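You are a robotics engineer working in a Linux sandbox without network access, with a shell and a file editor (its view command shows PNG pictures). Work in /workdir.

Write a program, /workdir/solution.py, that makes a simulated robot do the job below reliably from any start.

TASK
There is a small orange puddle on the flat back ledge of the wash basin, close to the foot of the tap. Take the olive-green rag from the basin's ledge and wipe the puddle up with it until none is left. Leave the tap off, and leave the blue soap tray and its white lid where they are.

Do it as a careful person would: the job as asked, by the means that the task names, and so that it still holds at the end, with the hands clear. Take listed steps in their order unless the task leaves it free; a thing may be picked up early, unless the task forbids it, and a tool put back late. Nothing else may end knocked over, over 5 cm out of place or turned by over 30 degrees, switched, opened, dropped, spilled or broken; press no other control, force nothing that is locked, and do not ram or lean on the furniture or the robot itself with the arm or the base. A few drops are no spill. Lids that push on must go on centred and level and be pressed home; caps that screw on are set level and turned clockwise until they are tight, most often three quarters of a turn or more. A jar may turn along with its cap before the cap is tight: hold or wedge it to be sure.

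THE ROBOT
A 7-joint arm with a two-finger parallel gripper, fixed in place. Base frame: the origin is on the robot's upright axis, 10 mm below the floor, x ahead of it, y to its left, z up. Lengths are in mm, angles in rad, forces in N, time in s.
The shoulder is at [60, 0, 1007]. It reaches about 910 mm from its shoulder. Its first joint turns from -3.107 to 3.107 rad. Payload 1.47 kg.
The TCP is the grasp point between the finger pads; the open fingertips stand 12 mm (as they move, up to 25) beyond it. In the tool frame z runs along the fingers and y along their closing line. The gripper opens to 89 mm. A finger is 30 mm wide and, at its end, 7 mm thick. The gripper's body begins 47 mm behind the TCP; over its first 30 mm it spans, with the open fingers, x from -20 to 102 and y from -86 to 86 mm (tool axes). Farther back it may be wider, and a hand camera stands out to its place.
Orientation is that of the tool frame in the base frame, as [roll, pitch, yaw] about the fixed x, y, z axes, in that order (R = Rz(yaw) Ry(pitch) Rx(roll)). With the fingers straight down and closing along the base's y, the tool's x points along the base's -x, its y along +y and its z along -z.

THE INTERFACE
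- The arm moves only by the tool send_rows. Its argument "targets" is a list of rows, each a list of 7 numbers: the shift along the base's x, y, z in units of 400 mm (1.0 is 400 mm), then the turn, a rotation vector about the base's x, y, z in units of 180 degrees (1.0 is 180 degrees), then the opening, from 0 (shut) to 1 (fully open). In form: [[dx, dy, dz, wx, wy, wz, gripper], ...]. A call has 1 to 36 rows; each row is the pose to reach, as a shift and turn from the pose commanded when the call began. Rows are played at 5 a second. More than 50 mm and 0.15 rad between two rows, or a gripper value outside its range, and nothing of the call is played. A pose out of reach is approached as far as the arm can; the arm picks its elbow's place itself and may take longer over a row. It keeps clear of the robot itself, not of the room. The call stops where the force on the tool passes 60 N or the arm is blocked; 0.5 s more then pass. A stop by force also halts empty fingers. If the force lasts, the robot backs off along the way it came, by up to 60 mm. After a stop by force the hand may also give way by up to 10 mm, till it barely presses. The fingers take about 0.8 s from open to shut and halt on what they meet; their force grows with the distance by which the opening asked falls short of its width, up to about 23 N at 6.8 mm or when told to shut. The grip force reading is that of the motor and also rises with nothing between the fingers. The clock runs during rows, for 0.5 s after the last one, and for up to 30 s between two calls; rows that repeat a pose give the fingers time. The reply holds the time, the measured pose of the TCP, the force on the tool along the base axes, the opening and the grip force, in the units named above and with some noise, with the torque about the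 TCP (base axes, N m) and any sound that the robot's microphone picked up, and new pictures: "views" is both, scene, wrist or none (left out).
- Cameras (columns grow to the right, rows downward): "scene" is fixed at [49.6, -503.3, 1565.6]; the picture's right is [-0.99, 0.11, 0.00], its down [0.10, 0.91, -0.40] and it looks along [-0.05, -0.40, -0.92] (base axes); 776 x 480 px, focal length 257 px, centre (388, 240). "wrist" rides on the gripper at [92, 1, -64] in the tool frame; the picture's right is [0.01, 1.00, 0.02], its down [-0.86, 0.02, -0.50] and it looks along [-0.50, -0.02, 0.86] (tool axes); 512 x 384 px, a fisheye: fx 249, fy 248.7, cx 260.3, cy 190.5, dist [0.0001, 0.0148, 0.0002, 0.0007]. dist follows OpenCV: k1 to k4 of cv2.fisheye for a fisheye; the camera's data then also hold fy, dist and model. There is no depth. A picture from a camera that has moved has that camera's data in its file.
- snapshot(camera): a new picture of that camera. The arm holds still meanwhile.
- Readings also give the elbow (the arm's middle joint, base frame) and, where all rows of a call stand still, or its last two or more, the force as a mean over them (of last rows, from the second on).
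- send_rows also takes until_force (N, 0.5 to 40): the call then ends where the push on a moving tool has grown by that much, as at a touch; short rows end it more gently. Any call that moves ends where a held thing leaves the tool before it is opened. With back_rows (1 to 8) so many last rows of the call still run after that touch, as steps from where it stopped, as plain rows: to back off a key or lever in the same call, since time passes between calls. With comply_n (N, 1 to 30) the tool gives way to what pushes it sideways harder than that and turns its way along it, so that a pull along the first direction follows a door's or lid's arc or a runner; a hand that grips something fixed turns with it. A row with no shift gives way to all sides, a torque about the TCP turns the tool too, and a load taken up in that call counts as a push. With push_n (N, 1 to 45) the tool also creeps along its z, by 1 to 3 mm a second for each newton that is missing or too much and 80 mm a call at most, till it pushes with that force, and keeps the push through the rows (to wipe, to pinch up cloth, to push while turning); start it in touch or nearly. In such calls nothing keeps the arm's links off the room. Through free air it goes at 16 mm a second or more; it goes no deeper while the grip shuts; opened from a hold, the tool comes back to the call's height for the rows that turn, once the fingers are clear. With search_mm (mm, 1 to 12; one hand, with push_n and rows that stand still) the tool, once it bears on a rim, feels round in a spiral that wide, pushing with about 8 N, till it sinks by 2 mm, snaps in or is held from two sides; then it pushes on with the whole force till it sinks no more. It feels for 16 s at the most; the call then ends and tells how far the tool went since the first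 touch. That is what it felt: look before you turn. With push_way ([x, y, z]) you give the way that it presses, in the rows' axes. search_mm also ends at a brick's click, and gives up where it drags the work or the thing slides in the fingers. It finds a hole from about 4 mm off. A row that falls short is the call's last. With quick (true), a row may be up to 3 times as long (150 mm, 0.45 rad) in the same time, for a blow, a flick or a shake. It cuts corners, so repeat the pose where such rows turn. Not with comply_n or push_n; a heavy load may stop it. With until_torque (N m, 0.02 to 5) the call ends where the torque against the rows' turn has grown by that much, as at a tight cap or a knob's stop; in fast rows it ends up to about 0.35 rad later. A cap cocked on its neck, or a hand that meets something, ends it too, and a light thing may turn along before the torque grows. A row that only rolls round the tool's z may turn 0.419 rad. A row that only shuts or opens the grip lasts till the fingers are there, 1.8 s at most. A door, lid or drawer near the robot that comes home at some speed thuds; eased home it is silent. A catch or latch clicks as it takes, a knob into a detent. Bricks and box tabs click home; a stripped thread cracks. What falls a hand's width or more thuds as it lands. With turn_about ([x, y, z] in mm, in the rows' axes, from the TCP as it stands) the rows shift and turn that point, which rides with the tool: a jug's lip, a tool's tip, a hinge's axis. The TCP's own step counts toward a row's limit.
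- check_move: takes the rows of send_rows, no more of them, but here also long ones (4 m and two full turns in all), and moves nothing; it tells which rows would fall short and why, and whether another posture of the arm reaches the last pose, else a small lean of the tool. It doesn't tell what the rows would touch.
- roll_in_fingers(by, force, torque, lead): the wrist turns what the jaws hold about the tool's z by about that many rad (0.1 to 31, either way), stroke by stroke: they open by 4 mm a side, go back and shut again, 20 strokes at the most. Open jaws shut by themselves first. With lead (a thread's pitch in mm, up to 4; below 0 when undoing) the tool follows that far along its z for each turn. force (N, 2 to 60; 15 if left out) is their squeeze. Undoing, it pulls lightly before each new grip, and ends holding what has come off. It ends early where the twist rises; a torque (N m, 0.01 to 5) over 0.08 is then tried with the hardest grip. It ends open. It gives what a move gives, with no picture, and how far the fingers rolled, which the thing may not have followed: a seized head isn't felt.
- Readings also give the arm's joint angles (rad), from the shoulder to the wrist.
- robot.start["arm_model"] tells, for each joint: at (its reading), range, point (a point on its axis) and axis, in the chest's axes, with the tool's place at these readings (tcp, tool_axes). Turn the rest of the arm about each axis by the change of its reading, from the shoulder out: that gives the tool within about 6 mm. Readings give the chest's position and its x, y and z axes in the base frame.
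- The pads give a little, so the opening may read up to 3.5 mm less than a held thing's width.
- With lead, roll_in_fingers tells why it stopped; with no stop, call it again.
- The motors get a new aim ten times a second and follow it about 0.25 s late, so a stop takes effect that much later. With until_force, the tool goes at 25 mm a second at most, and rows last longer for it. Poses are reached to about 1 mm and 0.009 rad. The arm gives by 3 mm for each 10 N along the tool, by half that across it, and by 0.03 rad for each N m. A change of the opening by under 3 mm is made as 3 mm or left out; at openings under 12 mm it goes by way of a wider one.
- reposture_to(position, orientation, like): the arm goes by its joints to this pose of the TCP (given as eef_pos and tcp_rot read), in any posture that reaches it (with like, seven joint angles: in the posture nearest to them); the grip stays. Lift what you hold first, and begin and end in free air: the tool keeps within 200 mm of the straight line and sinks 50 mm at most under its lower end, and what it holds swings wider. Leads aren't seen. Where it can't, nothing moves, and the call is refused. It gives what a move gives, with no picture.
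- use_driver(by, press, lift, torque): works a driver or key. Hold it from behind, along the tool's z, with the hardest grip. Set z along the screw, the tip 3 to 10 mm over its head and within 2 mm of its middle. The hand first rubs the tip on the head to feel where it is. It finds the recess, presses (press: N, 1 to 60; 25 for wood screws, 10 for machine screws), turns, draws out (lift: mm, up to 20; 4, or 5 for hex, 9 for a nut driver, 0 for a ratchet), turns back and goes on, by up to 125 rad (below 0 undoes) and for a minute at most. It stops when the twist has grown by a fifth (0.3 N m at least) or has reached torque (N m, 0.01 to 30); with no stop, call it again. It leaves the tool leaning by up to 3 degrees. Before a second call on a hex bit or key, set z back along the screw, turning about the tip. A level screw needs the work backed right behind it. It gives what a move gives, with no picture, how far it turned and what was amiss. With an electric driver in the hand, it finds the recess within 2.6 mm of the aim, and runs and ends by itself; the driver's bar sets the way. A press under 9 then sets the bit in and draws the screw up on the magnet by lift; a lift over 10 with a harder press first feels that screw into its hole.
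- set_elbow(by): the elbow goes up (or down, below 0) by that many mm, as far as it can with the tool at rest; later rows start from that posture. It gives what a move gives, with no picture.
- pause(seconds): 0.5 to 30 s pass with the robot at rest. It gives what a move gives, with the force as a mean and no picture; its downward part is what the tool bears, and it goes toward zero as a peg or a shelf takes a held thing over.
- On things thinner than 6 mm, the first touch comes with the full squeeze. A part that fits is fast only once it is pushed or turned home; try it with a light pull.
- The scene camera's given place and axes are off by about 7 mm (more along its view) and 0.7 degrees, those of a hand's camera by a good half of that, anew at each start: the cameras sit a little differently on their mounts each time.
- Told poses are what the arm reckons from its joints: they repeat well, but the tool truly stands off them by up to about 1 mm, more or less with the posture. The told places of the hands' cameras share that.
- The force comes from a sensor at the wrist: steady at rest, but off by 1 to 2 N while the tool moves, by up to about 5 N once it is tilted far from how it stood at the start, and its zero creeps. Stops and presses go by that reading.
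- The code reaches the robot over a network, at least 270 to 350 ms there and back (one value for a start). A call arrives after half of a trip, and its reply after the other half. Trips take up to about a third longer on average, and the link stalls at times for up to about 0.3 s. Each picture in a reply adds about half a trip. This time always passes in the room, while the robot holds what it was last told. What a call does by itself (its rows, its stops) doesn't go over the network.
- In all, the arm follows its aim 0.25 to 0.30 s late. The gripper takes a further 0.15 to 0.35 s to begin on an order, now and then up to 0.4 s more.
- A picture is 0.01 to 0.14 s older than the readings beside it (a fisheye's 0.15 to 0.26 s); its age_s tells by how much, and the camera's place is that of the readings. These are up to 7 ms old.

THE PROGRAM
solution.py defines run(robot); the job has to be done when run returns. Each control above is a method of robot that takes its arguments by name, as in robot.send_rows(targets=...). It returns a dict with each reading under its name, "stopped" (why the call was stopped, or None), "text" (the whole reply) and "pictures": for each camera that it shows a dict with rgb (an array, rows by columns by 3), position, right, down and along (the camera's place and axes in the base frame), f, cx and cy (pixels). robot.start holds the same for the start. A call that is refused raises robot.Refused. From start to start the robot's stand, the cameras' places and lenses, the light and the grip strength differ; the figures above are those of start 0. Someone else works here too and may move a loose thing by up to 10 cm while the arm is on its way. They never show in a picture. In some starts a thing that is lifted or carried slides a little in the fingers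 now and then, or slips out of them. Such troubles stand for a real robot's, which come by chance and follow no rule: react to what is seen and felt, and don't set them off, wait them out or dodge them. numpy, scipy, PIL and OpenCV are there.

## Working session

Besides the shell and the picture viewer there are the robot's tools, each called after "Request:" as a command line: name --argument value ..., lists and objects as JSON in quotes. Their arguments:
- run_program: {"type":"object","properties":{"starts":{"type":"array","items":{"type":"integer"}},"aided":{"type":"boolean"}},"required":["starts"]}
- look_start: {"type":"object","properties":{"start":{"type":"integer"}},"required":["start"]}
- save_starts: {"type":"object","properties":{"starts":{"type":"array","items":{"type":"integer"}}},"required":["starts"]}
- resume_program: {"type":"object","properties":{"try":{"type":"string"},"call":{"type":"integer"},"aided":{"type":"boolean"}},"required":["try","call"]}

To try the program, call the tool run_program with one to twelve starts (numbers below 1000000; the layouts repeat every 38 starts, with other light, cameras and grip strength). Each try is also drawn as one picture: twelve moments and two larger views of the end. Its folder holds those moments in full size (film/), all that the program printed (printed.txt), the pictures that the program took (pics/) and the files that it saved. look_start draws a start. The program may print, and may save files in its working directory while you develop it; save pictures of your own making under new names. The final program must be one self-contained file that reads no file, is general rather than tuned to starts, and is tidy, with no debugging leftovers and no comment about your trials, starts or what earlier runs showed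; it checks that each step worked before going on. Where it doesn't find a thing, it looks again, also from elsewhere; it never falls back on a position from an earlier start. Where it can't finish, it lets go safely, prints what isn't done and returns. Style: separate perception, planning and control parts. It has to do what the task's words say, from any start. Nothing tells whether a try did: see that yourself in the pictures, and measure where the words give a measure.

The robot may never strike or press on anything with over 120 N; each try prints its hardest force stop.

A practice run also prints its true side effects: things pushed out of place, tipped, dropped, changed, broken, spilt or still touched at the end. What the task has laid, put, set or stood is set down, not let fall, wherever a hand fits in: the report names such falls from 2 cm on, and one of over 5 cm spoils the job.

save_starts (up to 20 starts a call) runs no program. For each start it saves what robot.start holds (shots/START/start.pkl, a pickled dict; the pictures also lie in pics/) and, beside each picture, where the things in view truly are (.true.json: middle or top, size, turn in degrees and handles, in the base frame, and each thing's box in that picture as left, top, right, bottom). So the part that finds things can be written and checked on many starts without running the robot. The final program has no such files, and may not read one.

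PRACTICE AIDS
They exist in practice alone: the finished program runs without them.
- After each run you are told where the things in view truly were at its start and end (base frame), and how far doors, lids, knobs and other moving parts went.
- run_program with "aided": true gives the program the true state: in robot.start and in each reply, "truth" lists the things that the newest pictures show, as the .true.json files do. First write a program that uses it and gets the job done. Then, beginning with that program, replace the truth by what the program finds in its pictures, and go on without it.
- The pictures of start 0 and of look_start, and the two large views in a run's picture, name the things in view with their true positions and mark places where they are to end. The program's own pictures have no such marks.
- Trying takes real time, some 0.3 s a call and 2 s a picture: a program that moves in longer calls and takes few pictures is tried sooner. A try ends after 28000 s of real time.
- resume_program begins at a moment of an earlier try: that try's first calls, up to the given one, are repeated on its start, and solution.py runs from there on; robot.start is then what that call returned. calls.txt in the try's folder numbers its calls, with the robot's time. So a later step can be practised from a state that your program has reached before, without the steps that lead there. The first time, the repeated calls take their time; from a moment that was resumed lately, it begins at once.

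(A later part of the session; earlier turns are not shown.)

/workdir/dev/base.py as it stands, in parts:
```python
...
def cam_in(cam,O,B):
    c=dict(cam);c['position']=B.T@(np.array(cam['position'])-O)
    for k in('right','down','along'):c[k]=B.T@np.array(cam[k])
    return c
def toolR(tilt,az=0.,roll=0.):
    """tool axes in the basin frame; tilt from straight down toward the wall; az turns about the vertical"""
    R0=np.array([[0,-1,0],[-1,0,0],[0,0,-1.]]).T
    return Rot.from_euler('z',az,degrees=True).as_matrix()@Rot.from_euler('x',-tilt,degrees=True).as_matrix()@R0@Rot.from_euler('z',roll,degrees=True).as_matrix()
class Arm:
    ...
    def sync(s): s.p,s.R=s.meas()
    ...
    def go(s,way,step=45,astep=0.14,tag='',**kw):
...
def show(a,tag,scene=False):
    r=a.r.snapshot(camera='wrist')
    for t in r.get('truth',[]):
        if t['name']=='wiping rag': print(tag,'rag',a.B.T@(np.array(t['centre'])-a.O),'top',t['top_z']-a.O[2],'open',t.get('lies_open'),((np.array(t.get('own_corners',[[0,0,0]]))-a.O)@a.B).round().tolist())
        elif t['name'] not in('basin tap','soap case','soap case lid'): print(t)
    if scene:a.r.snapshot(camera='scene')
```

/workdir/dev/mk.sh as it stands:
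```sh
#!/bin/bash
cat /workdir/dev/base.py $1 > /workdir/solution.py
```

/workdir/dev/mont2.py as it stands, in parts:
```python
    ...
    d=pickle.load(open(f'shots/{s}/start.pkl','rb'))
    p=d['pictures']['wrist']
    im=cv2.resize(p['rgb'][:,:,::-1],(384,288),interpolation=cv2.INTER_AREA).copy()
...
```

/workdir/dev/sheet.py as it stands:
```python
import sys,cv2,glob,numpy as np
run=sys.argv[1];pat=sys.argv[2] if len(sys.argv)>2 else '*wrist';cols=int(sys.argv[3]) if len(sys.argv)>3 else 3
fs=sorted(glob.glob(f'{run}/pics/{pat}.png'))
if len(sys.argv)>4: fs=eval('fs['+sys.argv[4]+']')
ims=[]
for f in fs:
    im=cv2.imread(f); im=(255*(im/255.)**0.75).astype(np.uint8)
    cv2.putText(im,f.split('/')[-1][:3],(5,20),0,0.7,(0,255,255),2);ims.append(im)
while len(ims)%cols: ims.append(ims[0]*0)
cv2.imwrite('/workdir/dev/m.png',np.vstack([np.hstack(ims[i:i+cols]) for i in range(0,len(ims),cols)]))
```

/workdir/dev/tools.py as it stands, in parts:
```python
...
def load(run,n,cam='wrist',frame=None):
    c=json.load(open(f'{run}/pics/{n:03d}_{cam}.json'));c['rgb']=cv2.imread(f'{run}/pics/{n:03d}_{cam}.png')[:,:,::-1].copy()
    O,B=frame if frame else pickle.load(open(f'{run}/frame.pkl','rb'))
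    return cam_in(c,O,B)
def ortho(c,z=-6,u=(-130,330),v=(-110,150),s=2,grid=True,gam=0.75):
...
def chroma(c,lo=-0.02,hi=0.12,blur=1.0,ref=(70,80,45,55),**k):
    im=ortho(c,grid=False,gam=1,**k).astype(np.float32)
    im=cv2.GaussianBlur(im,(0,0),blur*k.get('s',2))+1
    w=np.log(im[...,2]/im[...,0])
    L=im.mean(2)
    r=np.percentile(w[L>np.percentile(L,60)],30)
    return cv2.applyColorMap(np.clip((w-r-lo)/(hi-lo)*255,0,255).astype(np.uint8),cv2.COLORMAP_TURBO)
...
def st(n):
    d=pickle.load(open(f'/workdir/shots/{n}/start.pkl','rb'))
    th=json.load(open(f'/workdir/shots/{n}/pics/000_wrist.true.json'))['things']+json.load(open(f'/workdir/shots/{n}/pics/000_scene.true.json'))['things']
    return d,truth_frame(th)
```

View /workdir/runs/007_start8/film.png

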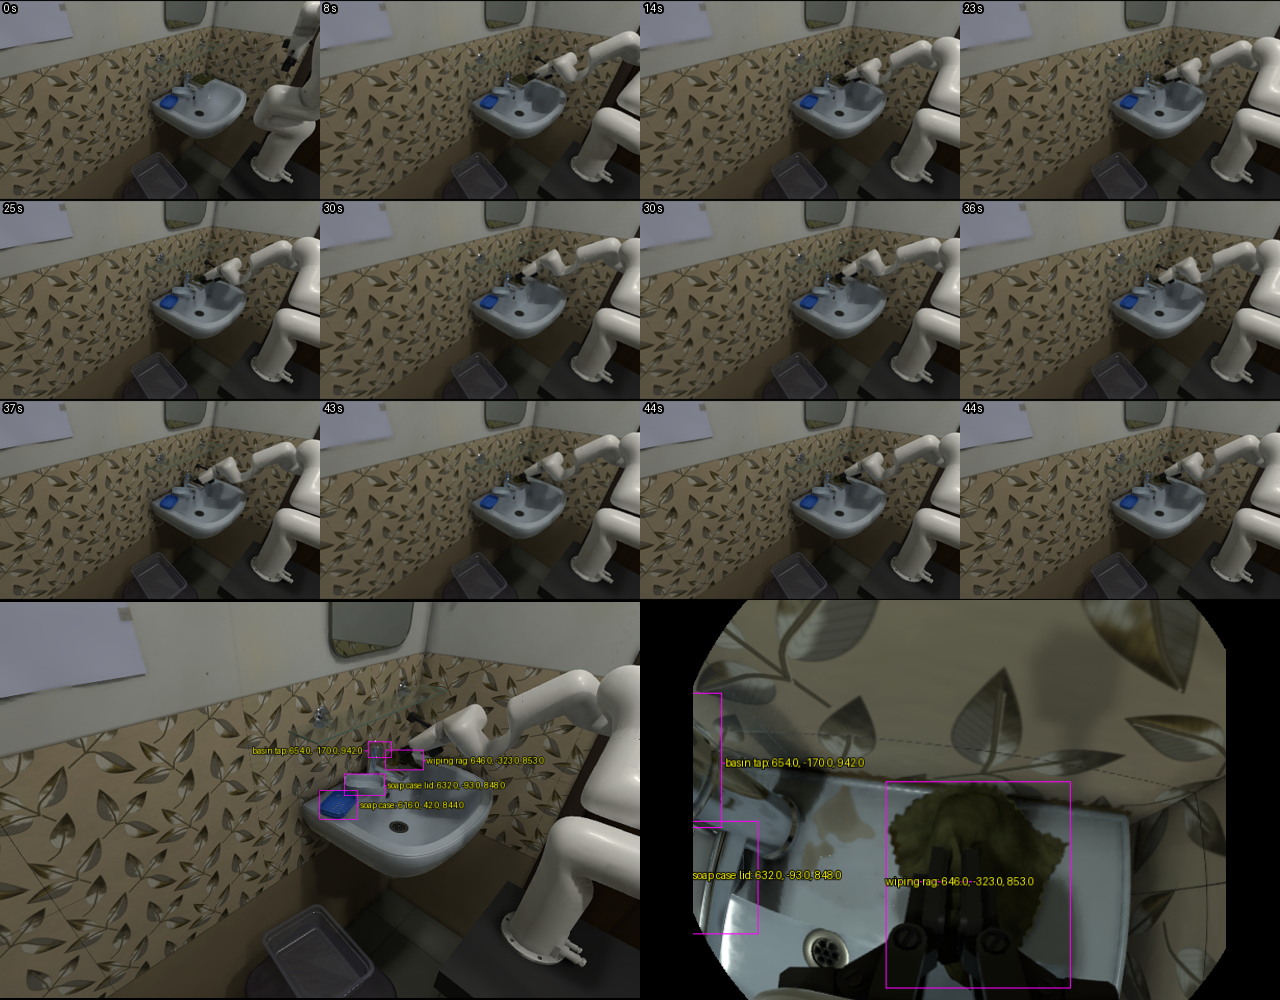

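```bash
cd /workdir; cat >> dev/base.py <<'E'
def tip(u,v,z,t,az):
    R=toolR(t,az);return np.array([u,v,z])-R@np.array([-15,0,24.5]),R
E
cat > dev/e3.py <<'E'
def run(robot):
    O,B=np.array([659.,-362,838]),Rot.from_euler('z',np.pi/2).as_matrix()
    pickle.dump((O,B),open('frame.pkl','wb'))
    a=Arm(robot,O,B); a.g=0
    dn=[0,0,-1]
    for (u,v) in [(138,-12),(140,14),(138,-20)]:
        a.go([tip(100,10,25,52,28),tip(u,v,20,52,30)],step=15,astep=0.08)
        show(a,'over')
        a.go([tip(u,v,-12,52,30)],step=10,until_force=3)
        z=a.p[2]
        p=a.p.copy()
        a.go([(None,None)]*3+[(p+[-50,3,0],None)],step=6,push_n=5,push_way=dn)
        show(a,'s1')
        a.go([(a.p+[0,0,30],None),tip(40,15,30,52,5)],step=15,astep=0.08);a.sync()
        robot.pause(seconds=0.5)
        show(a,'off')
E
dev/mk.sh dev/e3.py; tail -3 runs/007_start8/calls.txt
```

```text
23 42.5 s send_rows
24 43.0 s snapshot
25 43.5 s snapshot
```

Request:
resume_program --try "runs/007_start8" --call 25 --aided true

```text
start 8: the program ran to its end; ended at 86 s after 24 calls; force stops 0; side effects: basin rag is still touched; picture: runs/008_start8/film.png
truly, at the start (base frame, mm): wiping rag middle [659.0, -362.0, 838.0], its own corners [[706.0, -285.0, 853.0], [706.0, -433.0, 855.0], [702.0, -432.0, 849.0], [705.0, -287.0, 854.0]], 48% lying open
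truly, at the end (base frame, mm): wiping rag middle [652.0, -332.0, 852.0], its own corners [[669.0, -309.0, 834.0], [672.0, -405.0, 838.0], [665.0, -396.0, 837.0], [678.0, -282.0, 858.0]], 29% lying open; basin tap middle [654.0, -170.0, 942.0], turned to 0.0 degrees (shut 0.0, open 90.0); soap case lid middle [632.0, -93.0, 848.0], turned -141.0 degrees; soap case middle [616.0, 42.0, 844.0], turned -73.0 degrees
truly, parts that move: basin tap turns from 0 (shut) to 90 (open) degrees: 0 at the start, 0 to 0 on the way, 0 at the end
7  0.5] w 5.3 20.1 stop None q [1.597, -0.801, -2.063, 2.025, 0.204, 0.033, -1.152]
off rag [27.  8. 14.] top 57.0 open 0.3 [[77.0, -22.0, -1.0], [-46.0, -14.0, 0.0], [-37.0, -7.0, -1.0], [75.0, -22.0, 12.0]]
 t 60.0 cmd [135.   22.7  46.9] at [135.   22.3  47.1] dR 0.008 F [-1.  -0.7  0.5] w 5.3 19.4 stop None q [1.553, -0.909, -1.948, 2.023, 0.105, 0.319, -1.368]
over rag [120.   3.  14.] top 50.0 open 0.24 [[109.0, -9.0, -4.0], [57.0, -39.0, -1.0], [65.0, -30.0, -2.0], [135.0, -16.0, -4.0]]
 t 62.8 cmd [135.   22.7  14.9] at [135.4  21.9  26.8] dR 0.007 F [-0.9 -0.6  2.3] w 5.3 19.4 stop stopped in row 4: the force on the tool changed by as much as was asked; the commanded pose now lies on the row's line, as far along as the tool got q [1.573, -0.951, -1.977, 2.023, 0.087, 0.288, -1.386]
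 t 66.1 cmd [85.4 24.9 26.8] at [85.5 24.9 25.8] dR 0.002 F [ 0.2 -0.4  4.7] w 5.3 19.4 stop None q [1.559, -0.997, -2.005, 1.895, 0.056, 0.408, -1.414]
s1 rag [71.  6.  4.] top 30.0 open 0.28 [[65.0, -1.0, -4.0], [8.0, -36.0, 1.0], [15.0, -28.0, 1.0], [84.0, -10.0, -4.0]]
 t 69.2 cmd [39.1 25.  56.9] at [37.7 25.5 55. ] dR 0.005 F [-1.1 -0.6  0.7] w 5.3 20.0 stop None q [1.593, -0.806, -2.061, 2.025, 0.176, 0.03, -1.133]
off rag [39.  7. 15.] top 58.0 open 0.26 [[63.0, -1.0, -4.0], [-16.0, -38.0, 0.0], [-11.0, -28.0, -1.0], [85.0, 2.0, 17.0]]
 t 74.2 cmd [133.  -11.3  46.9] at [133.2 -11.4  46.5] dR 0.004 F [-0.8 -0.2  0.3] w 5.3 19.6 stop None q [1.679, -0.942, -2.009, 1.888, 0.065, 0.354, -1.307]
over rag [118. -19.  16.] top 52.0 open 0.19 [[108.0, -20.0, -4.0], [47.0, -40.0, 7.0], [56.0, -37.0, 7.0], [137.0, -38.0, 6.0]]
 t 77.0 cmd [133.  -11.3  14.9] at [133.6 -11.7  28. ] dR 0.005 F [-1.1 -0.2  2.4] w 5.3 19.3 stop stopped in row 4: the force on the tool changed by as much as was asked; the commanded pose now lies on the row's line, as far along as the tool got q [1.691, -0.981, -2.028, 1.89, 0.049, 0.326, -1.323]
 t 80.3 cmd [83.6 -8.7 28. ] at [84.7 -9.1 27.4] dR 0.004 F [-0.2 -0.3  4.2] w 5.3 19.5 stop None q [1.677, -1.031, -2.047, 1.759, 0.019, 0.445, -1.354]
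s1 rag [ 69. -15.   7.] top 48.0 open 0.22 [[56.0, -12.0, -4.0], [-3.0, -32.0, 8.0], [6.0, -28.0, 10.0], [88.0, -35.0, -5.0]]
 t 83.4 cmd [39.1 25.  56.9] at [38.  25.5 54.1] dR 0.005 F [-0.9 -0.8  0.8] w 5.3 19.9 stop None q [1.592, -0.813, -2.063, 2.025, 0.136, 0.028, -1.096]
off rag [30.  7. 14.] top 57.0 open 0.29 [[53.0, -10.0, -4.0], [-43.0, -13.0, 0.0], [-34.0, -6.0, -1.0], [80.0, -19.0, 20.0]]
```

```bash
cd /workdir; ls runs; python3 dev/sheet.py runs/008_start8
```

```text
003_start8
004_start8
005_start8
006_start8
007_start8
008_start8
```

View /workdir/dev/m.png

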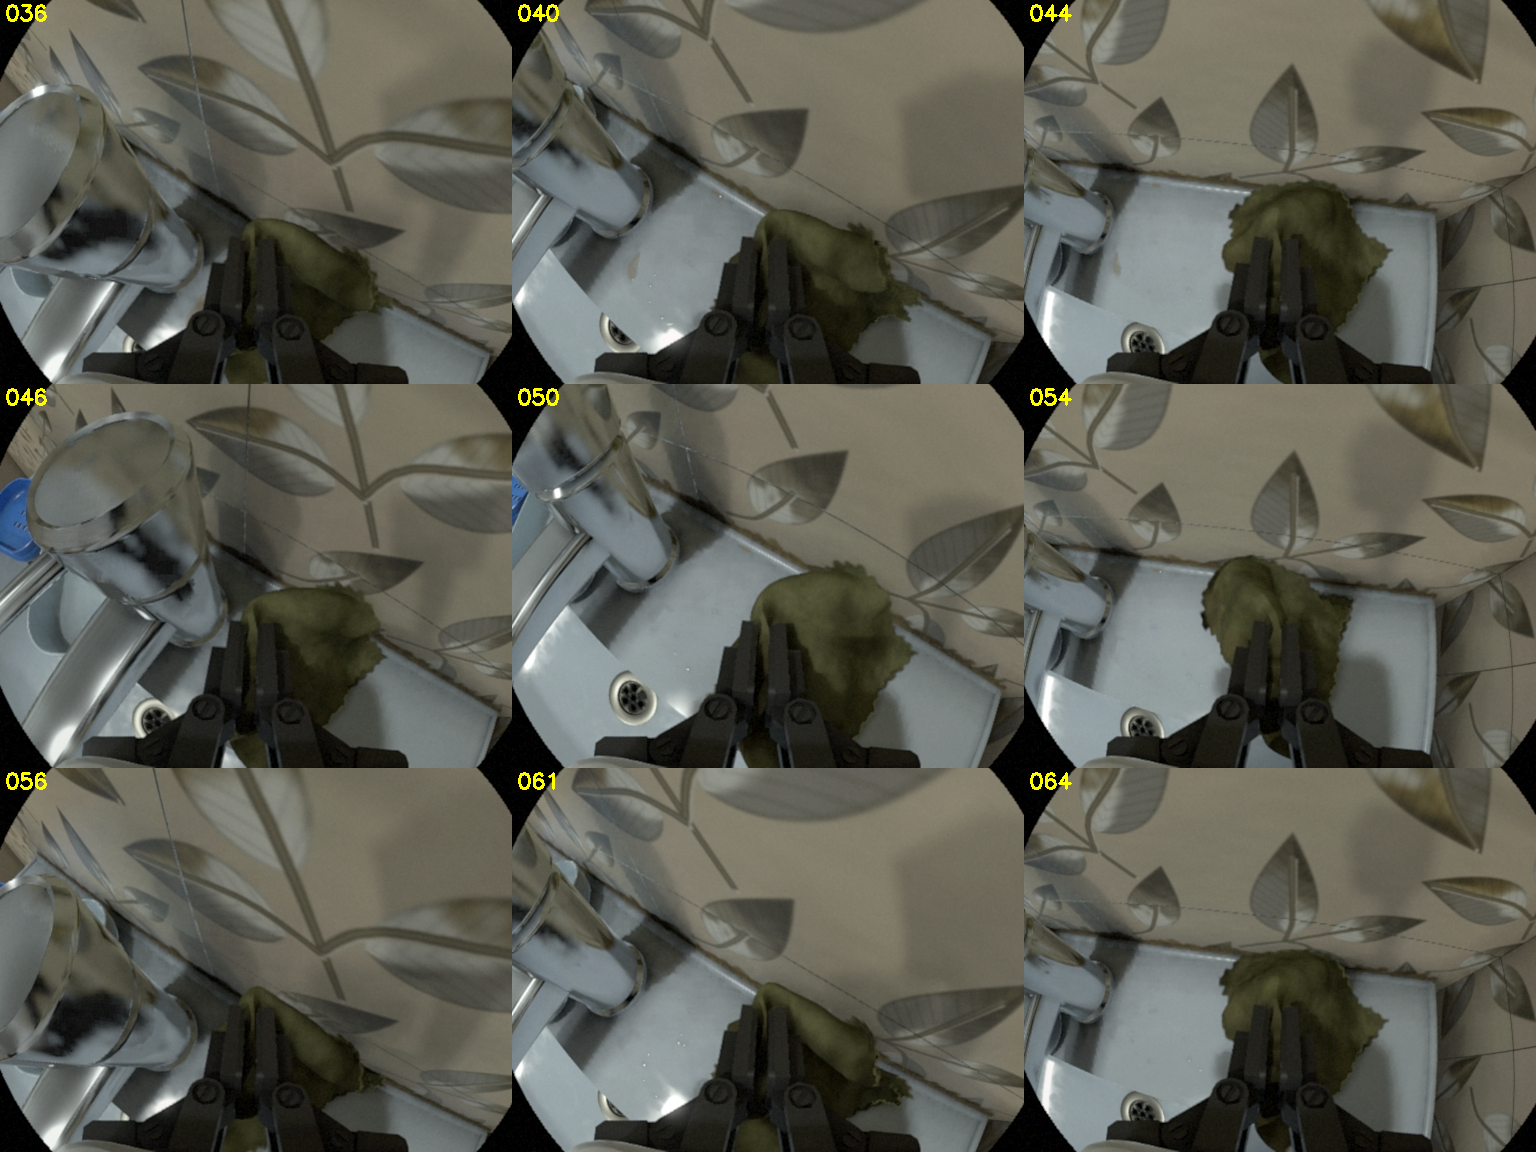

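```bash
cd /workdir; cat > dev/t.py <<'E'
from tools import *
k=dict(s=2.7,u=(30,220),v=(-70,80))
cs=[load('runs/008_start8',n) for n in (44,54,64)]
cv2.imwrite('dev/m.png',np.vstack([np.hstack([ortho(c,**k) for c in cs]),np.hstack([chroma(c,**k) for c in cs])]))
E
python3 dev/t.py; head -12 runs/008_start8/printed.txt | cut -c1-200
```

```text
 t 46.4 cmd [133.   -3.3  46.9] at [132.5  -3.   46.6] dR 0.004 F [-1.2 -0.2  0.3] w 5.3 19.4 stop None q [1.66, -0.911, -2.009, 1.923, 0.134, 0.344, -1.363]
over rag [116. -14.  17.] top 56.0 open 0.2 [[122.0, -26.0, -4.0], [46.0, -39.0, 10.0], [55.0, -35.0, 11.0], [121.0, -29.0, -4.0]]
 t 49.1 cmd [133.   -3.3  14.9] at [133.   -3.5  27.4] dR 0.005 F [-0.9 -1.2  2.2] w 5.3 19.4 stop stopped in row 4: the force on the tool changed by as much as was asked; the commanded pose now lies 
 t 52.4 cmd [83.  -0.5 27.4] at [84.1 -1.  26.4] dR 0.003 F [ 0.4 -1.   5.1] w 5.3 19.2 stop None q [1.66, -1.004, -2.054, 1.796, 0.082, 0.431, -1.405]
s1 rag [ 68. -11.   8.] top 51.0 open 0.22 [[73.0, -21.0, -4.0], [1.0, -38.0, 13.0], [9.0, -32.0, 16.0], [73.0, -24.0, -4.0]]
 t 55.5 cmd [39.1 25.  56.9] at [38.3 26.2 54.3] dR 0.008 F [-0.7 -0.7  0.5] w 5.3 20.1 stop None q [1.597, -0.801, -2.063, 2.025, 0.204, 0.033, -1.152]
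off rag [27.  8. 14.] top 57.0 open 0.3 [[77.0, -22.0, -1.0], [-46.0, -14.0, 0.0], [-37.0, -7.0, -1.0], [75.0, -22.0, 12.0]]
 t 60.0 cmd [135.   22.7  46.9] at [135.   22.3  47.1] dR 0.008 F [-1.  -0.7  0.5] w 5.3 19.4 stop None q [1.553, -0.909, -1.948, 2.023, 0.105, 0.319, -1.368]
over rag [120.   3.  14.] top 50.0 open 0.24 [[109.0, -9.0, -4.0], [57.0, -39.0, -1.0], [65.0, -30.0, -2.0], [135.0, -16.0, -4.0]]
 t 62.8 cmd [135.   22.7  14.9] at [135.4  21.9  26.8] dR 0.007 F [-0.9 -0.6  2.3] w 5.3 19.4 stop stopped in row 4: the force on the tool changed by as much as was asked; the commanded pose now lies 
 t 66.1 cmd [85.4 24.9 26.8] at [85.5 24.9 25.8] dR 0.002 F [ 0.2 -0.4  4.7] w 5.3 19.4 stop None q [1.559, -0.997, -2.005, 1.895, 0.056, 0.408, -1.414]
s1 rag [71.  6.  4.] top 30.0 open 0.28 [[65.0, -1.0, -4.0], [8.0, -36.0, 1.0], [15.0, -28.0, 1.0], [84.0, -10.0, -4.0]]
```

View /workdir/dev/m.png

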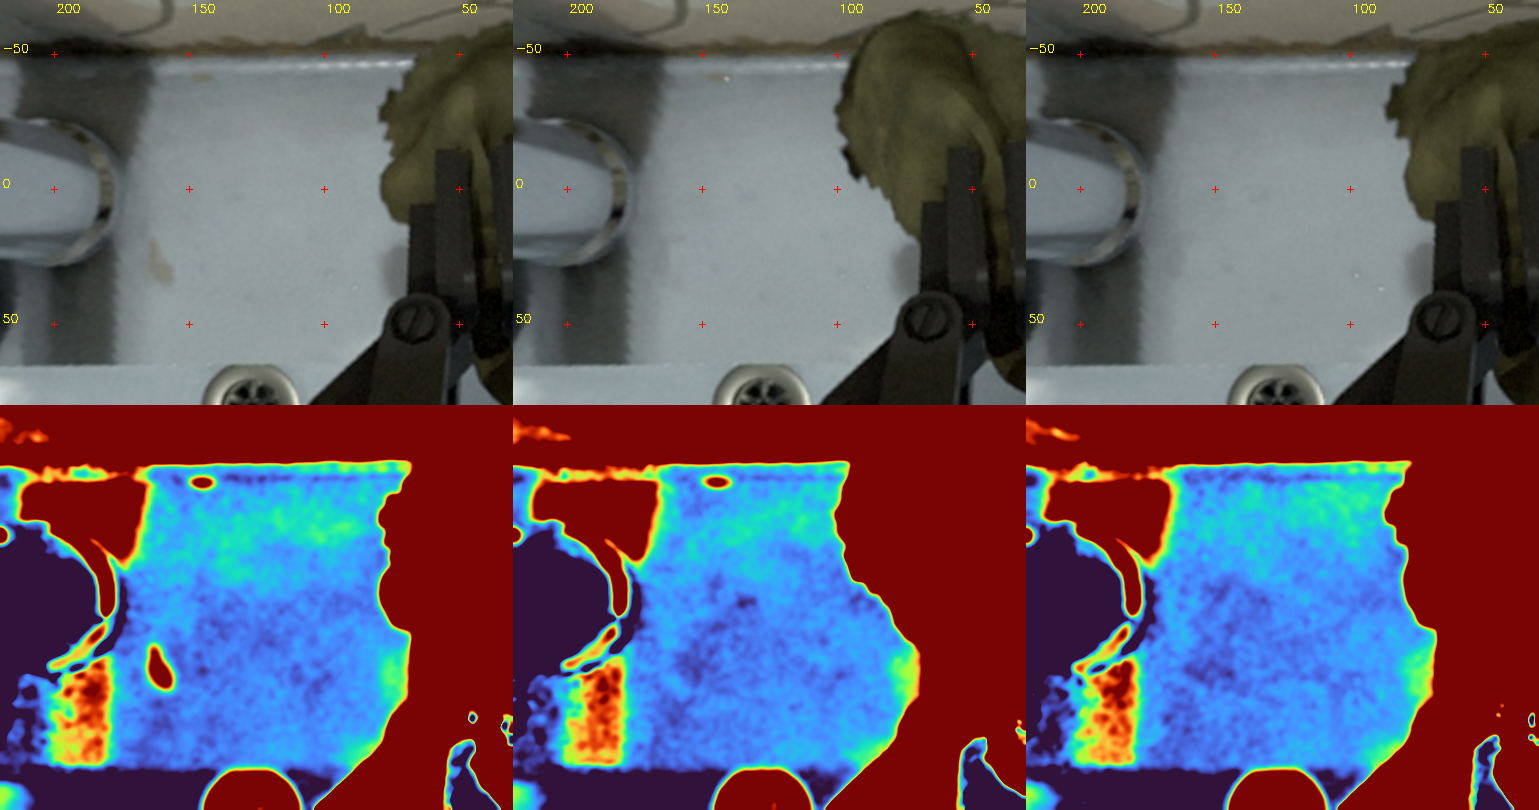

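```bash
cd /workdir; cat > dev/t.py <<'E'
from tools import *
ims=[];acc=[]
for s in range(26):
    d,(O,B)=st(s)
    c=cam_in(d['pictures']['wrist'],O,B)
    im=ortho(c,s=1.4,u=(20,230),v=(-70,80),grid=False);im=np.clip(im*(170/np.percentile(im,90)),0,255).astype(np.uint8)
    for u in(100,150):
        for v in(-50,0,50):cv2.drawMarker(im,(int((230-u)*1.4),int((v+70)*1.4)),(0,0,255),0,5)
    cv2.putText(im,str(s),(5,20),0,0.7,(0,255,255),2);ims.append(im)
    f=ortho(c,s=1.,z=-3,u=(-150,540),v=(-110,430),grid=False).astype(float);acc.append(f/np.percentile(f,80,axis=(0,1)))
ims=ims[:25]
cv2.imwrite('dev/m.png',np.vstack([np.hstack(ims[i:i+5]) for i in range(0,25,5)]))
m=np.clip(np.median(acc,0)*190,0,255).astype(np.uint8);m=cv2.resize(m,None,fx=1.5,fy=1.5)
for u in range(-107,540,50):
    cv2.putText(m,str(u-193),(int((540-u)*1.5),12),0,0.4,(0,255,255))
    for v in range(-50,430,50):
        cv2.drawMarker(m,(int((540-u)*1.5),int((v+110)*1.5)),(0,0,255),0,6);cv2.putText(m,str(v+50),(2,int((v+110)*1.5)),0,0.4,(0,255,255))
cv2.imwrite('dev/z.png',m)
E
python3 dev/t.py
```

```text
(no output)
```

View /workdir/dev/m.png

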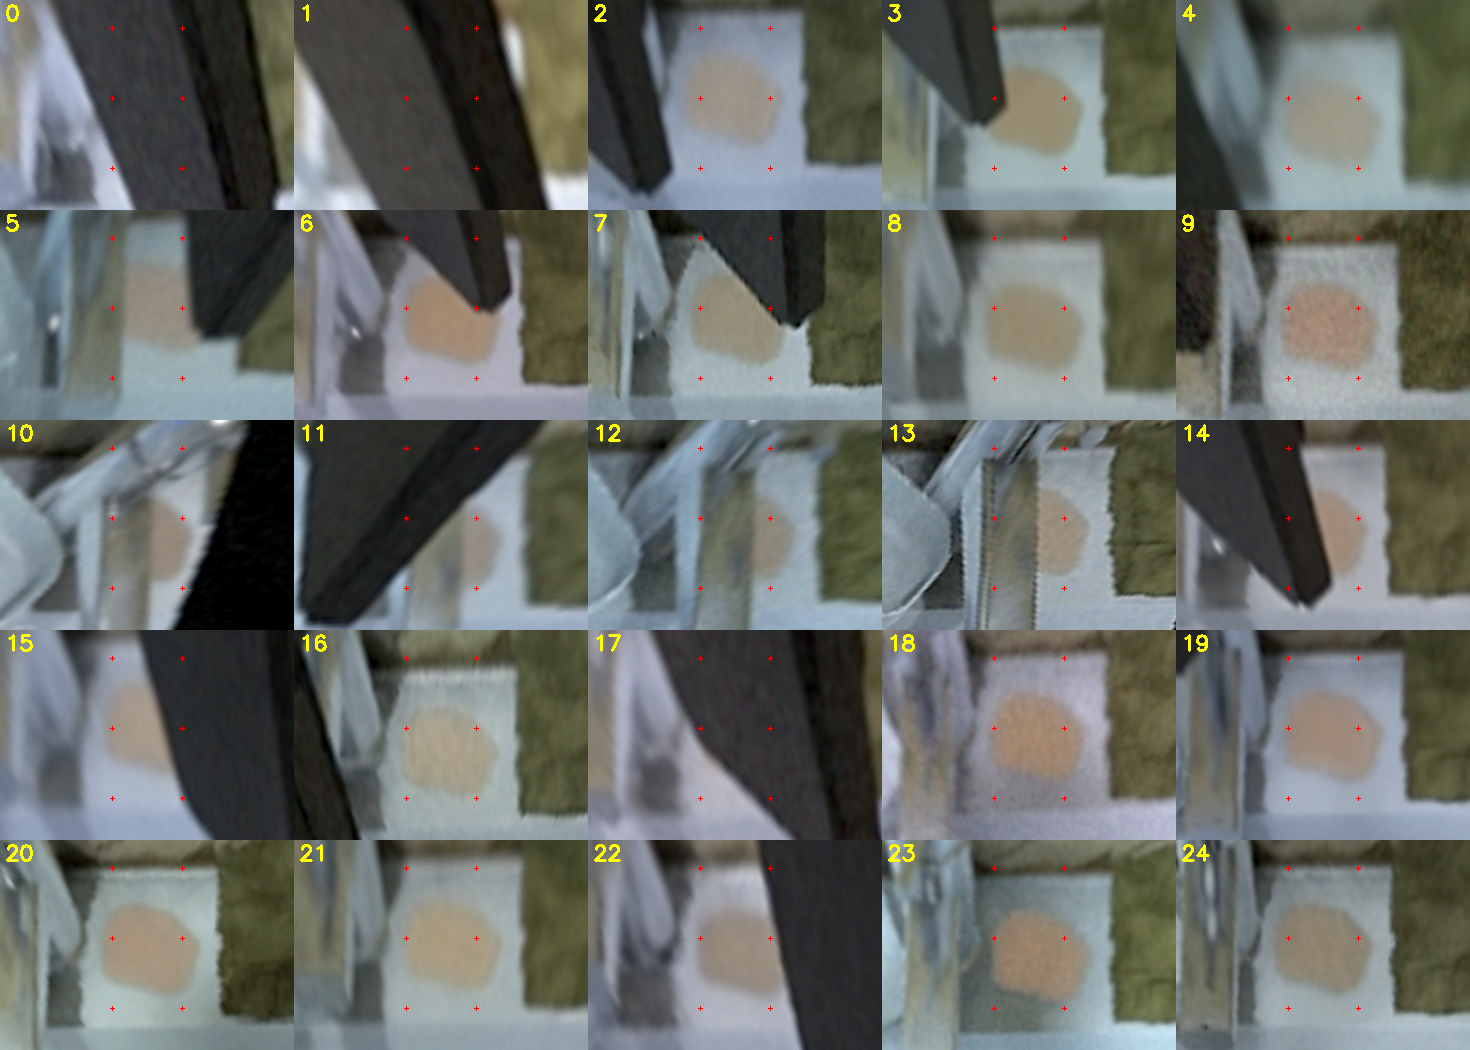

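View /workdir/dev/z.png

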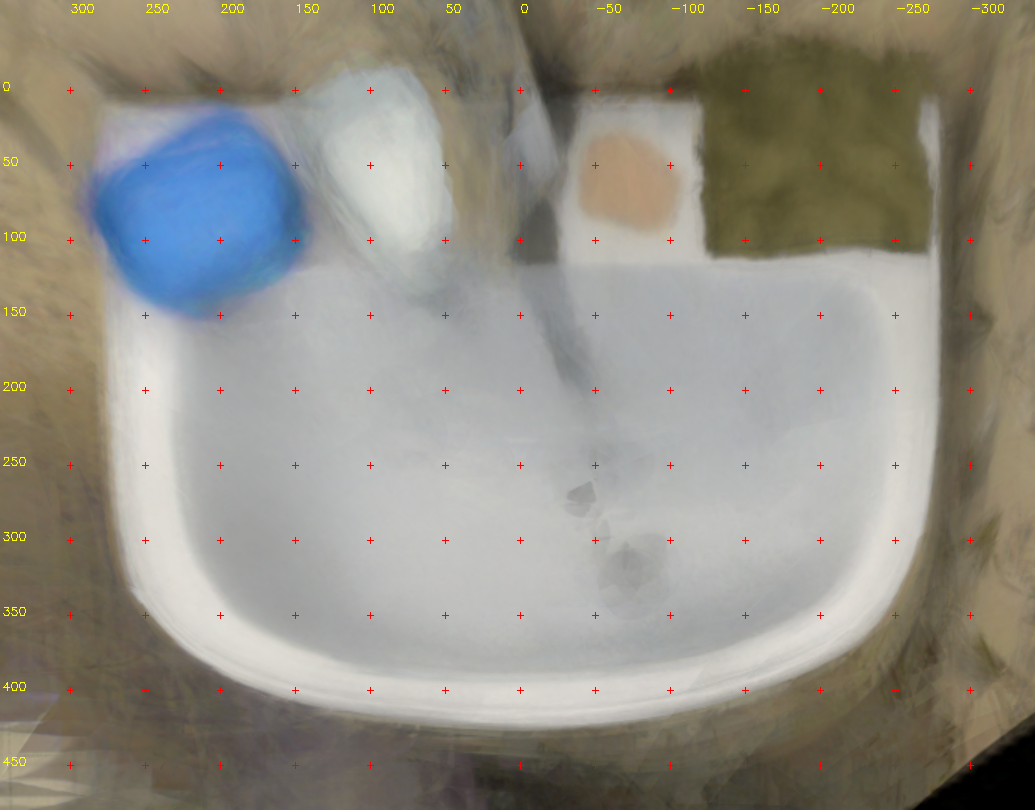

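```bash
cd /workdir; cat > dev/p1.py <<'E'
from dataclasses import dataclass, replace

import cv2
import numpy as np
from scipy import optimize
from scipy.spatial.transform import Rotation

RIM = np.array([(280, 0), (278, 200), (273, 280), (258, 335), (220, 375), (160, 405), (80, 421), (0, 425)], float)
DRAIN = np.array([0.0, 178.0, -139.0])
BASIN_HEIGHTS = np.arange(760.0, 941.0, 30.0)
REACH = 1100.0


def turn(axis, degrees):
    return Rotation.from_euler(axis, degrees, degrees=True).as_matrix()


@dataclass(frozen=True)
class Frame:
    origin: np.ndarray
    yaw: float

    @property
    def axes(self):
        return turn("z", self.yaw)

    def to_base(self, points):
        return np.asarray(points) @ self.axes.T + self.origin

    def from_base(self, points):
        return (np.asarray(points) - self.origin) @ self.axes


@dataclass(frozen=True)
class View:
    rgb: np.ndarray
    position: np.ndarray
    axes: np.ndarray
    focal: np.ndarray
    centre: np.ndarray
    dist: np.ndarray | None

    @classmethod
    def of(cls, picture):
        axes = np.column_stack([picture[k] for k in ("right", "down", "along")])
        return cls(np.asarray(picture["rgb"]), np.array(picture["position"], float),
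                   Rotation.from_matrix(axes).as_matrix(),
                   np.array([picture["f"], picture.get("fy", picture["f"])]),
                   np.array([picture["cx"], picture["cy"]]),
                   np.array(picture["dist"]) if picture.get("model") == "fisheye" else None)

    def within(self, frame):
        return replace(self, position=frame.from_base(self.position), axes=frame.axes.T @ self.axes)

    def corrected(self, mount):
        return replace(self, position=self.position + self.axes @ mount[:3],
                       axes=self.axes @ Rotation.from_rotvec(mount[3:]).as_matrix())

    def _stretch(self, angle):
        return 1 + sum(k * angle ** (2 * i + 2) for i, k in enumerate(self.dist))

    def project(self, points):
        local = (np.asarray(points) - self.position) @ self.axes
        if self.dist is None:
            return self.centre + self.focal * local[..., :2] / np.maximum(local[..., 2:], 1e-3)
        off_axis = np.linalg.norm(local[..., :2], axis=-1, keepdims=True) + 1e-9
        angle = np.arctan2(off_axis, local[..., 2:])
        return self.centre + self.focal * local[..., :2] / off_axis * angle * self._stretch(angle)

    def rays(self, pixels):
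        flat = (np.asarray(pixels, float) - self.centre) / self.focal
        radius = np.linalg.norm(flat, axis=-1, keepdims=True) + 1e-9
        angle = np.arctan(radius) if self.dist is None else radius
        if self.dist is not None:
            for _ in range(12):
                angle = radius / self._stretch(angle)
        return np.concatenate([flat / radius * np.sin(angle), np.cos(angle)], -1) @ self.axes.T

    def sample(self, points, blur=0.0):
        pixels = np.clip(self.project(points), -1e4, 1e4).astype(np.float32)
        picture = self.rgb.astype(np.float32)
        if blur:
            picture = cv2.GaussianBlur(picture, (0, 0), blur)
        return cv2.remap(picture, pixels[..., 0], pixels[..., 1], cv2.INTER_LINEAR)


def rim_outline(spacing):
    corners = np.vstack([RIM, RIM[-2::-1] * [-1, 1], RIM[:1]])
    run = np.r_[0, np.cumsum(np.linalg.norm(np.diff(corners, axis=0), axis=1))]
    at = np.arange(0, run[-1], spacing)
    return np.column_stack([np.interp(at, run, corners[:, 0]), np.interp(at, run, corners[:, 1])])


def basin_evidence(view, height, cell):
    ticks = np.arange(-REACH, REACH, cell)
    x, y = np.meshgrid(ticks, ticks)
    colour = view.sample(np.dstack([x, y, np.full_like(x, height)]), blur=1.0)
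    seen = cv2.erode((colour.sum(-1) > 12).astype(np.uint8), np.ones((3, 3))).astype(np.float32)
    level = np.log(colour + 8)
    blue = np.clip((level[..., 2] - level[..., 0] - 0.5) / 0.4, 0, 1)
    glaze = cv2.GaussianBlur(np.maximum(level[..., 2], np.log(0.3 * np.percentile(view.rgb[..., 2], 97) + 8)), (0, 0), 0.8)
    slope = np.dstack(np.gradient(glaze)[::-1])
    slope *= (seen / (np.linalg.norm(slope, axis=-1) + 0.06))[..., None]
    return np.dstack([slope, blue]).astype(np.float32)


def basin_template(yaw, cell, size):
    spin = turn("z", yaw)[:2, :2]
    place = lambda p: np.round(((p - [0, 210]) @ spin.T / cell + size // 2) * 16).astype(np.int32)
    body = np.zeros((size, size), np.uint8)
    cv2.fillPoly(body, [place(rim_outline(20))], 255, cv2.LINE_AA, 4)
    slope = np.dstack(np.gradient(cv2.GaussianBlur(body / 255.0, (0, 0), 0.9))[::-1])
    slope /= np.linalg.norm(slope, axis=-1).sum()
    tray = np.zeros((size, size), np.uint8)
    cv2.fillPoly(tray, [place(np.array([(110, 0), (310, 0), (310, 170), (110, 170)]))], 1, cv2.LINE_8, 4)
    return np.dstack([slope, tray * 0.2 * cell ** 2 / 10000]).astype(np.float32)


def find_basin(views, cell=12.0, size=65):
    yaws = np.arange(0, 360, 4.0)
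    templates = [basin_template(yaw, cell, size) for yaw in yaws]
    found = []
    for height in BASIN_HEIGHTS:
        evidence = sum(basin_evidence(view, height, cell) for view in views) / len(views)
        for yaw, template in zip(yaws, templates):
            _, score, _, at = cv2.minMaxLoc(cv2.matchTemplate(evidence, template, cv2.TM_CCORR))
            middle = np.r_[(np.array(at) + size // 2) * cell - REACH, height]
            found.append((score, Frame(middle - turn("z", yaw) @ [0, 210, 0], yaw)))
    score, best = max(found, key=lambda f: f[0])
    rival = max(s for s, f in found if abs((f.yaw - best.yaw + 180) % 360 - 180) > 25)
    return best, score, rival
E
cat > dev/t.py <<'E'
from tools import *
import p1,time
for s in range(26):
    d,(O,B)=st(s)
    T=p1.Frame(O+B@[193,-50,-5],np.degrees(np.arctan2(B[1,0],B[0,0])))
    out=[]
    for cams in (['wrist'],['wrist','scene']):
        t=time.time()
        f,sc,rv=p1.find_basin([p1.View.of(d['pictures'][c]) for c in cams])
        out.append('%s %.1f sc %.2f rv %.2f t%.1f'%(T.from_base(f.origin).round(),(f.yaw-T.yaw+180)%360-180,sc,rv,time.time()-t))
    print(s,*out,sep=' | ')
E
python3 dev/t.py
```

```text
0 | [  9. -11. -31.] -1.5 sc 0.84 rv 0.66 t2.4 | [  9. -11. -31.] -1.5 sc 0.68 rv 0.47 t2.3
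1 | [ 10. -12. -13.] -0.8 sc 0.82 rv 0.59 t2.2 | [ -6.   5. -13.] -4.8 sc 0.69 rv 0.40 t2.2
2 | [ 17. -13. -14.] 0.1 sc 0.86 rv 0.73 t2.2 | [  8.  -5. -14.] 0.1 sc 0.79 rv 0.52 t2.2
3 | [  3. -12. -24.] 0.6 sc 0.82 rv 0.58 t2.2 | [ -3.  -3. -24.] -3.4 sc 0.63 rv 0.40 t2.2
4 | [ 16. -11. -26.] -0.8 sc 0.82 rv 0.67 t2.2 | [ 3. 13.  4.] -0.8 sc 0.49 rv 0.33 t2.3
5 | [ -5.  -5. -55.] -13.6 sc 0.79 rv 0.62 t2.2 | [ 4. -3.  5.] 2.4 sc 0.75 rv 0.55 t2.3
6 | [ 128. -103.  -90.] -1.1 sc 0.70 rv 0.65 t2.2 | [  0. -10. -30.] -1.1 sc 0.67 rv 0.41 t2.3
7 | [ -0.  -7. -15.] -0.8 sc 0.76 rv 0.63 t2.1 | [  5. -15. -15.] 3.2 sc 0.73 rv 0.51 t2.2
8 | [ 24.   3. -13.] 2.0 sc 0.61 rv 0.49 t2.2 | [ 12.   3. -13.] 2.0 sc 0.66 rv 0.45 t2.3
9 | [  7.  -5. -16.] -0.3 sc 0.75 rv 0.57 t2.2 | [ 10.  -4. -16.] 3.7 sc 0.49 rv 0.32 t2.4
10 | [-10. -31. -81.] -1.8 sc 0.60 rv 0.47 t2.2 | [  6. -14. -21.] 2.2 sc 0.56 rv 0.45 t2.3
11 | [ -5.   7. -12.] 1.8 sc 0.79 rv 0.56 t2.4 | [ -6.  -5. -12.] 1.8 sc 0.73 rv 0.54 t2.6
12 | [  9. -64. -89.] -1.1 sc 0.73 rv 0.62 t2.4 | [-10.   3. -29.] -1.1 sc 0.45 rv 0.33 t2.5
13 | [-31.  18. -75.] -15.9 sc 0.61 rv 0.50 t2.3 | [-42.  25. -15.] -11.9 sc 0.54 rv 0.43 t2.3
14 | [101. -27. -88.] -15.5 sc 0.83 rv 0.60 t2.4 | [ 13.   5. -28.] 0.5 sc 0.60 rv 0.42 t2.4
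15 | [ -3.  -9. -17.] -6.0 sc 0.84 rv 0.60 t2.4 | [-11.   1. -17.] -6.0 sc 0.52 rv 0.34 t2.3
16 | [ 12.  -3. -22.] 1.4 sc 0.83 rv 0.82 t2.3 | [ 12.  -3. -22.] 1.4 sc 0.78 rv 0.55 t2.4
17 | [  4.  -9. -26.] -1.8 sc 0.82 rv 0.65 t2.4 | [ -4.  -1. -26.] -1.8 sc 0.73 rv 0.47 t2.3
18 | [ 27.  -2. -76.] -11.0 sc 0.75 rv 0.57 t2.3 | [ -6.  -5. -16.] 1.0 sc 0.70 rv 0.46 t2.3
19 | [ -2.   3. -12.] -0.2 sc 0.85 rv 0.52 t2.3 | [-10.  -6. -12.] -0.2 sc 0.80 rv 0.53 t2.4
20 | [ 10.   1. -11.] 3.2 sc 0.66 rv 0.53 t2.4 | [  5.  -7. -11.] -0.8 sc 0.64 rv 0.41 t2.5
21 | [ 30.  -1. -15.] 5.9 sc 0.52 rv 0.40 t2.6 | [  3.  -3. -15.] 1.9 sc 0.58 rv 0.41 t2.6
22 | [ -1. -15. -14.] -2.6 sc 0.84 rv 0.69 t2.3 | [  1.   2. -14.] -2.6 sc 0.50 rv 0.35 t2.4
23 | [ 34.  19. -79.] -12.9 sc 0.79 rv 0.55 t2.4 | [-34.  15. -19.] -12.9 sc 0.56 rv 0.46 t2.4
24 | [ 47. -22. -90.] -13.9 sc 0.79 rv 0.56 t2.3 | [16. -5.  0.] 2.1 sc 0.69 rv 0.53 t2.3
25 | [  3. -76. -72.] -0.1 sc 0.61 rv 0.53 t2.2 | [  7.   3. -42.] -4.1 sc 0.54 rv 0.42 t2.4
```

```bash
cd /workdir; python3 - <<'E'
s=open('dev/p1.py').read()
a=s.index('def basin_evidence');
s=s[:a]+'''def basin_evidence(view, height, cell):
    ticks = np.arange(-REACH, REACH, cell)
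    x, y = np.meshgrid(ticks, ticks)
    white = np.percentile(view.rgb[..., 2], 97)
    colour = view.sample(np.dstack([x, y, np.full_like(x, height)]), blur=1.0)
    seen = cv2.erode((colour.sum(-1) > 12).astype(np.uint8), np.ones((3, 3)))
    level = np.log(colour + 0.1 * white)
    blue = np.clip((level[..., 2] - level[..., 0] - 0.45) / 0.3, 0, 1)
    glaze = np.minimum(2 * level[..., 2] - level[..., 0], np.log(1.4 * white))
    glaze = cv2.GaussianBlur(np.maximum(glaze, np.log(0.35 * white)), (0, 0), 0.7)
    slope = np.dstack(np.gradient(glaze)[::-1])
    steep = np.linalg.norm(slope, axis=-1)
    slope *= (seen * steep / (steep ** 2 + 0.09 ** 2))[..., None]
    bowl = view.sample(np.dstack([x, y, np.full_like(x, height + DRAIN[2])]), blur=1.0)[..., 2]
    ring = cv2.circle(np.zeros((9, 9), np.uint8), (4, 4), 4, 1)
    drain = np.clip(np.log((cv2.erode(bowl, ring) + 5) / (cv2.blur(bowl, (3, 3)) + 5)) / 0.4, 0, 1)
    return np.dstack([slope, blue, cv2.dilate(drain, np.ones((2, 2)))]).astype(np.float32)


def basin_template(yaw, cell, size):
    spin = turn("z", yaw)[:2, :2]

    def patch(outline, blur):
        corners = (np.asarray(outline) - [0, 210]) @ spin.T / cell + size // 2
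        image = np.zeros((size, size), np.uint8)
        cv2.fillPoly(image, [np.round(corners * 16).astype(np.int32)], 255, cv2.LINE_AA, 4)
        return cv2.GaussianBlur(image / 255.0, (0, 0), blur)

    slope = np.dstack(np.gradient(patch(rim_outline(20) * [0.985, 0.99], 0.8))[::-1])
    slope /= np.linalg.norm(slope, axis=-1).sum()
    tray = patch([(110, 0), (310, 0), (310, 170), (110, 170)], 1.0) * 0.2 * (cell / 100) ** 2
    drain = patch(DRAIN[:2] + [(-6, -6), (6, -6), (6, 6), (-6, 6)], 0.6)
    return np.dstack([slope, tray, 0.3 * drain / drain.sum()]).astype(np.float32)


'''+s[s.index('def find_basin'):]
s=s.replace('np.arange(760.0, 941.0, 30.0)','np.arange(760.0, 941.0, 20.0)')
open('dev/p1.py','w').write(s)
E
python3 dev/t.py
```

```text
0 | [  7.   7. -11.] 2.5 sc 1.12 rv 0.82 t4.8 | [  1.  -2. -11.] -1.5 sc 0.96 rv 0.59 t4.7
1 | [  0.  -4. -13.] -0.8 sc 1.11 rv 0.72 t4.3 | [ 5. 21.  7.] 3.2 sc 0.92 rv 0.65 t4.6
2 | [ 8. -5.  6.] 0.1 sc 1.13 rv 0.76 t4.8 | [ -7.  -4. -14.] -3.9 sc 1.02 rv 0.69 t4.7
3 | [ 4.  5. -4.] 0.6 sc 1.09 rv 0.70 t4.6 | [-4. 14. -4.] 0.6 sc 0.93 rv 0.63 t4.7
4 | [ 3. 13. -6.] -0.8 sc 0.89 rv 0.68 t4.7 | [ 6.  1. -6.] 3.2 sc 0.60 rv 0.42 t4.9
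5 | [ 4. -3. -5.] 2.4 sc 1.10 rv 0.73 t4.8 | [ 4. -3. -5.] 2.4 sc 1.08 rv 0.73 t4.9
6 | [ 15. -10. -10.] 2.9 sc 1.01 rv 0.81 t4.8 | [  7.  -1. -10.] 2.9 sc 1.01 rv 0.69 t5.4
7 | [7. 2. 5.] 3.2 sc 0.99 rv 0.74 t4.9 | [9. 1. 5.] -0.8 sc 0.99 rv 0.65 t4.7
8 | [-2. 15.  7.] -2.0 sc 0.91 rv 0.57 t4.5 | [12. 15.  7.] 2.0 sc 0.92 rv 0.62 t4.6
9 | [  7.  -5. -16.] -0.3 sc 1.05 rv 0.66 t4.5 | [ -5.  -4. -16.] -0.3 sc 0.64 rv 0.40 t4.9
10 | [ 12. -40. -81.] 2.2 sc 0.64 rv 0.49 t4.8 | [ 14. -23. -21.] 2.2 sc 0.74 rv 0.50 t5.0
11 | [ -5.   7. -12.] 1.8 sc 1.09 rv 0.73 t4.8 | [7. 6. 8.] 1.8 sc 0.94 rv 0.66 t5.1
12 | [ 5.  4. -9.] 2.9 sc 1.04 rv 0.68 t5.0 | [ 5.  4. -9.] 2.9 sc 0.63 rv 0.41 t5.2
13 | [  1.   3. -15.] 0.1 sc 0.81 rv 0.58 t5.0 | [1. 3. 5.] 0.1 sc 0.69 rv 0.58 t4.9
14 | [13.  5. -8.] 0.5 sc 1.09 rv 0.78 t4.9 | [28.  5. -8.] 4.5 sc 0.94 rv 0.65 t4.9
15 | [-4.  9.  3.] -2.0 sc 1.16 rv 0.75 t4.5 | [-4.  9.  3.] -2.0 sc 0.83 rv 0.53 t4.7
16 | [10. 14. -2.] 1.4 sc 1.08 rv 0.82 t4.7 | [10. 14. -2.] 1.4 sc 1.04 rv 0.63 t4.6
17 | [-4. -1. -6.] -1.8 sc 1.13 rv 0.69 t4.8 | [11. 16. -6.] 2.2 sc 0.98 rv 0.69 t5.1
18 | [  3. -12. -16.] 1.0 sc 1.03 rv 0.62 t5.2 | [ -6.  -5. -16.] 1.0 sc 1.02 rv 0.68 t5.3
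19 | [ -2.   3. -12.] -0.2 sc 1.13 rv 0.64 t4.9 | [-10.  -6. -12.] -0.2 sc 1.07 rv 0.65 t5.2
20 | [ 20.  -7. -11.] 3.2 sc 1.00 rv 0.61 t4.7 | [  5.  -7. -11.] -0.8 sc 0.90 rv 0.56 t4.9
21 | [ 31. -13. -15.] 5.9 sc 0.75 rv 0.56 t4.7 | [13. 10.  5.] 1.9 sc 0.86 rv 0.61 t5.3
22 | [-7. 11.  6.] -2.6 sc 1.15 rv 0.74 t4.8 | [-7. 11.  6.] -2.6 sc 0.80 rv 0.52 t5.3
23 | [ 17.   1. -19.] 3.1 sc 0.94 rv 0.66 t5.0 | [-7.  8.  1.] -0.9 sc 0.74 rv 0.51 t4.9
24 | [ 16.  -5. -10.] 2.1 sc 1.14 rv 0.69 t4.8 | [ 16.  -5. -10.] 2.1 sc 1.06 rv 0.72 t5.0
25 | [-17.  -8. -32.] -4.1 sc 0.82 rv 0.62 t4.8 | [ 34.   3. -12.] 7.9 sc 0.75 rv 0.63 t5.0
```

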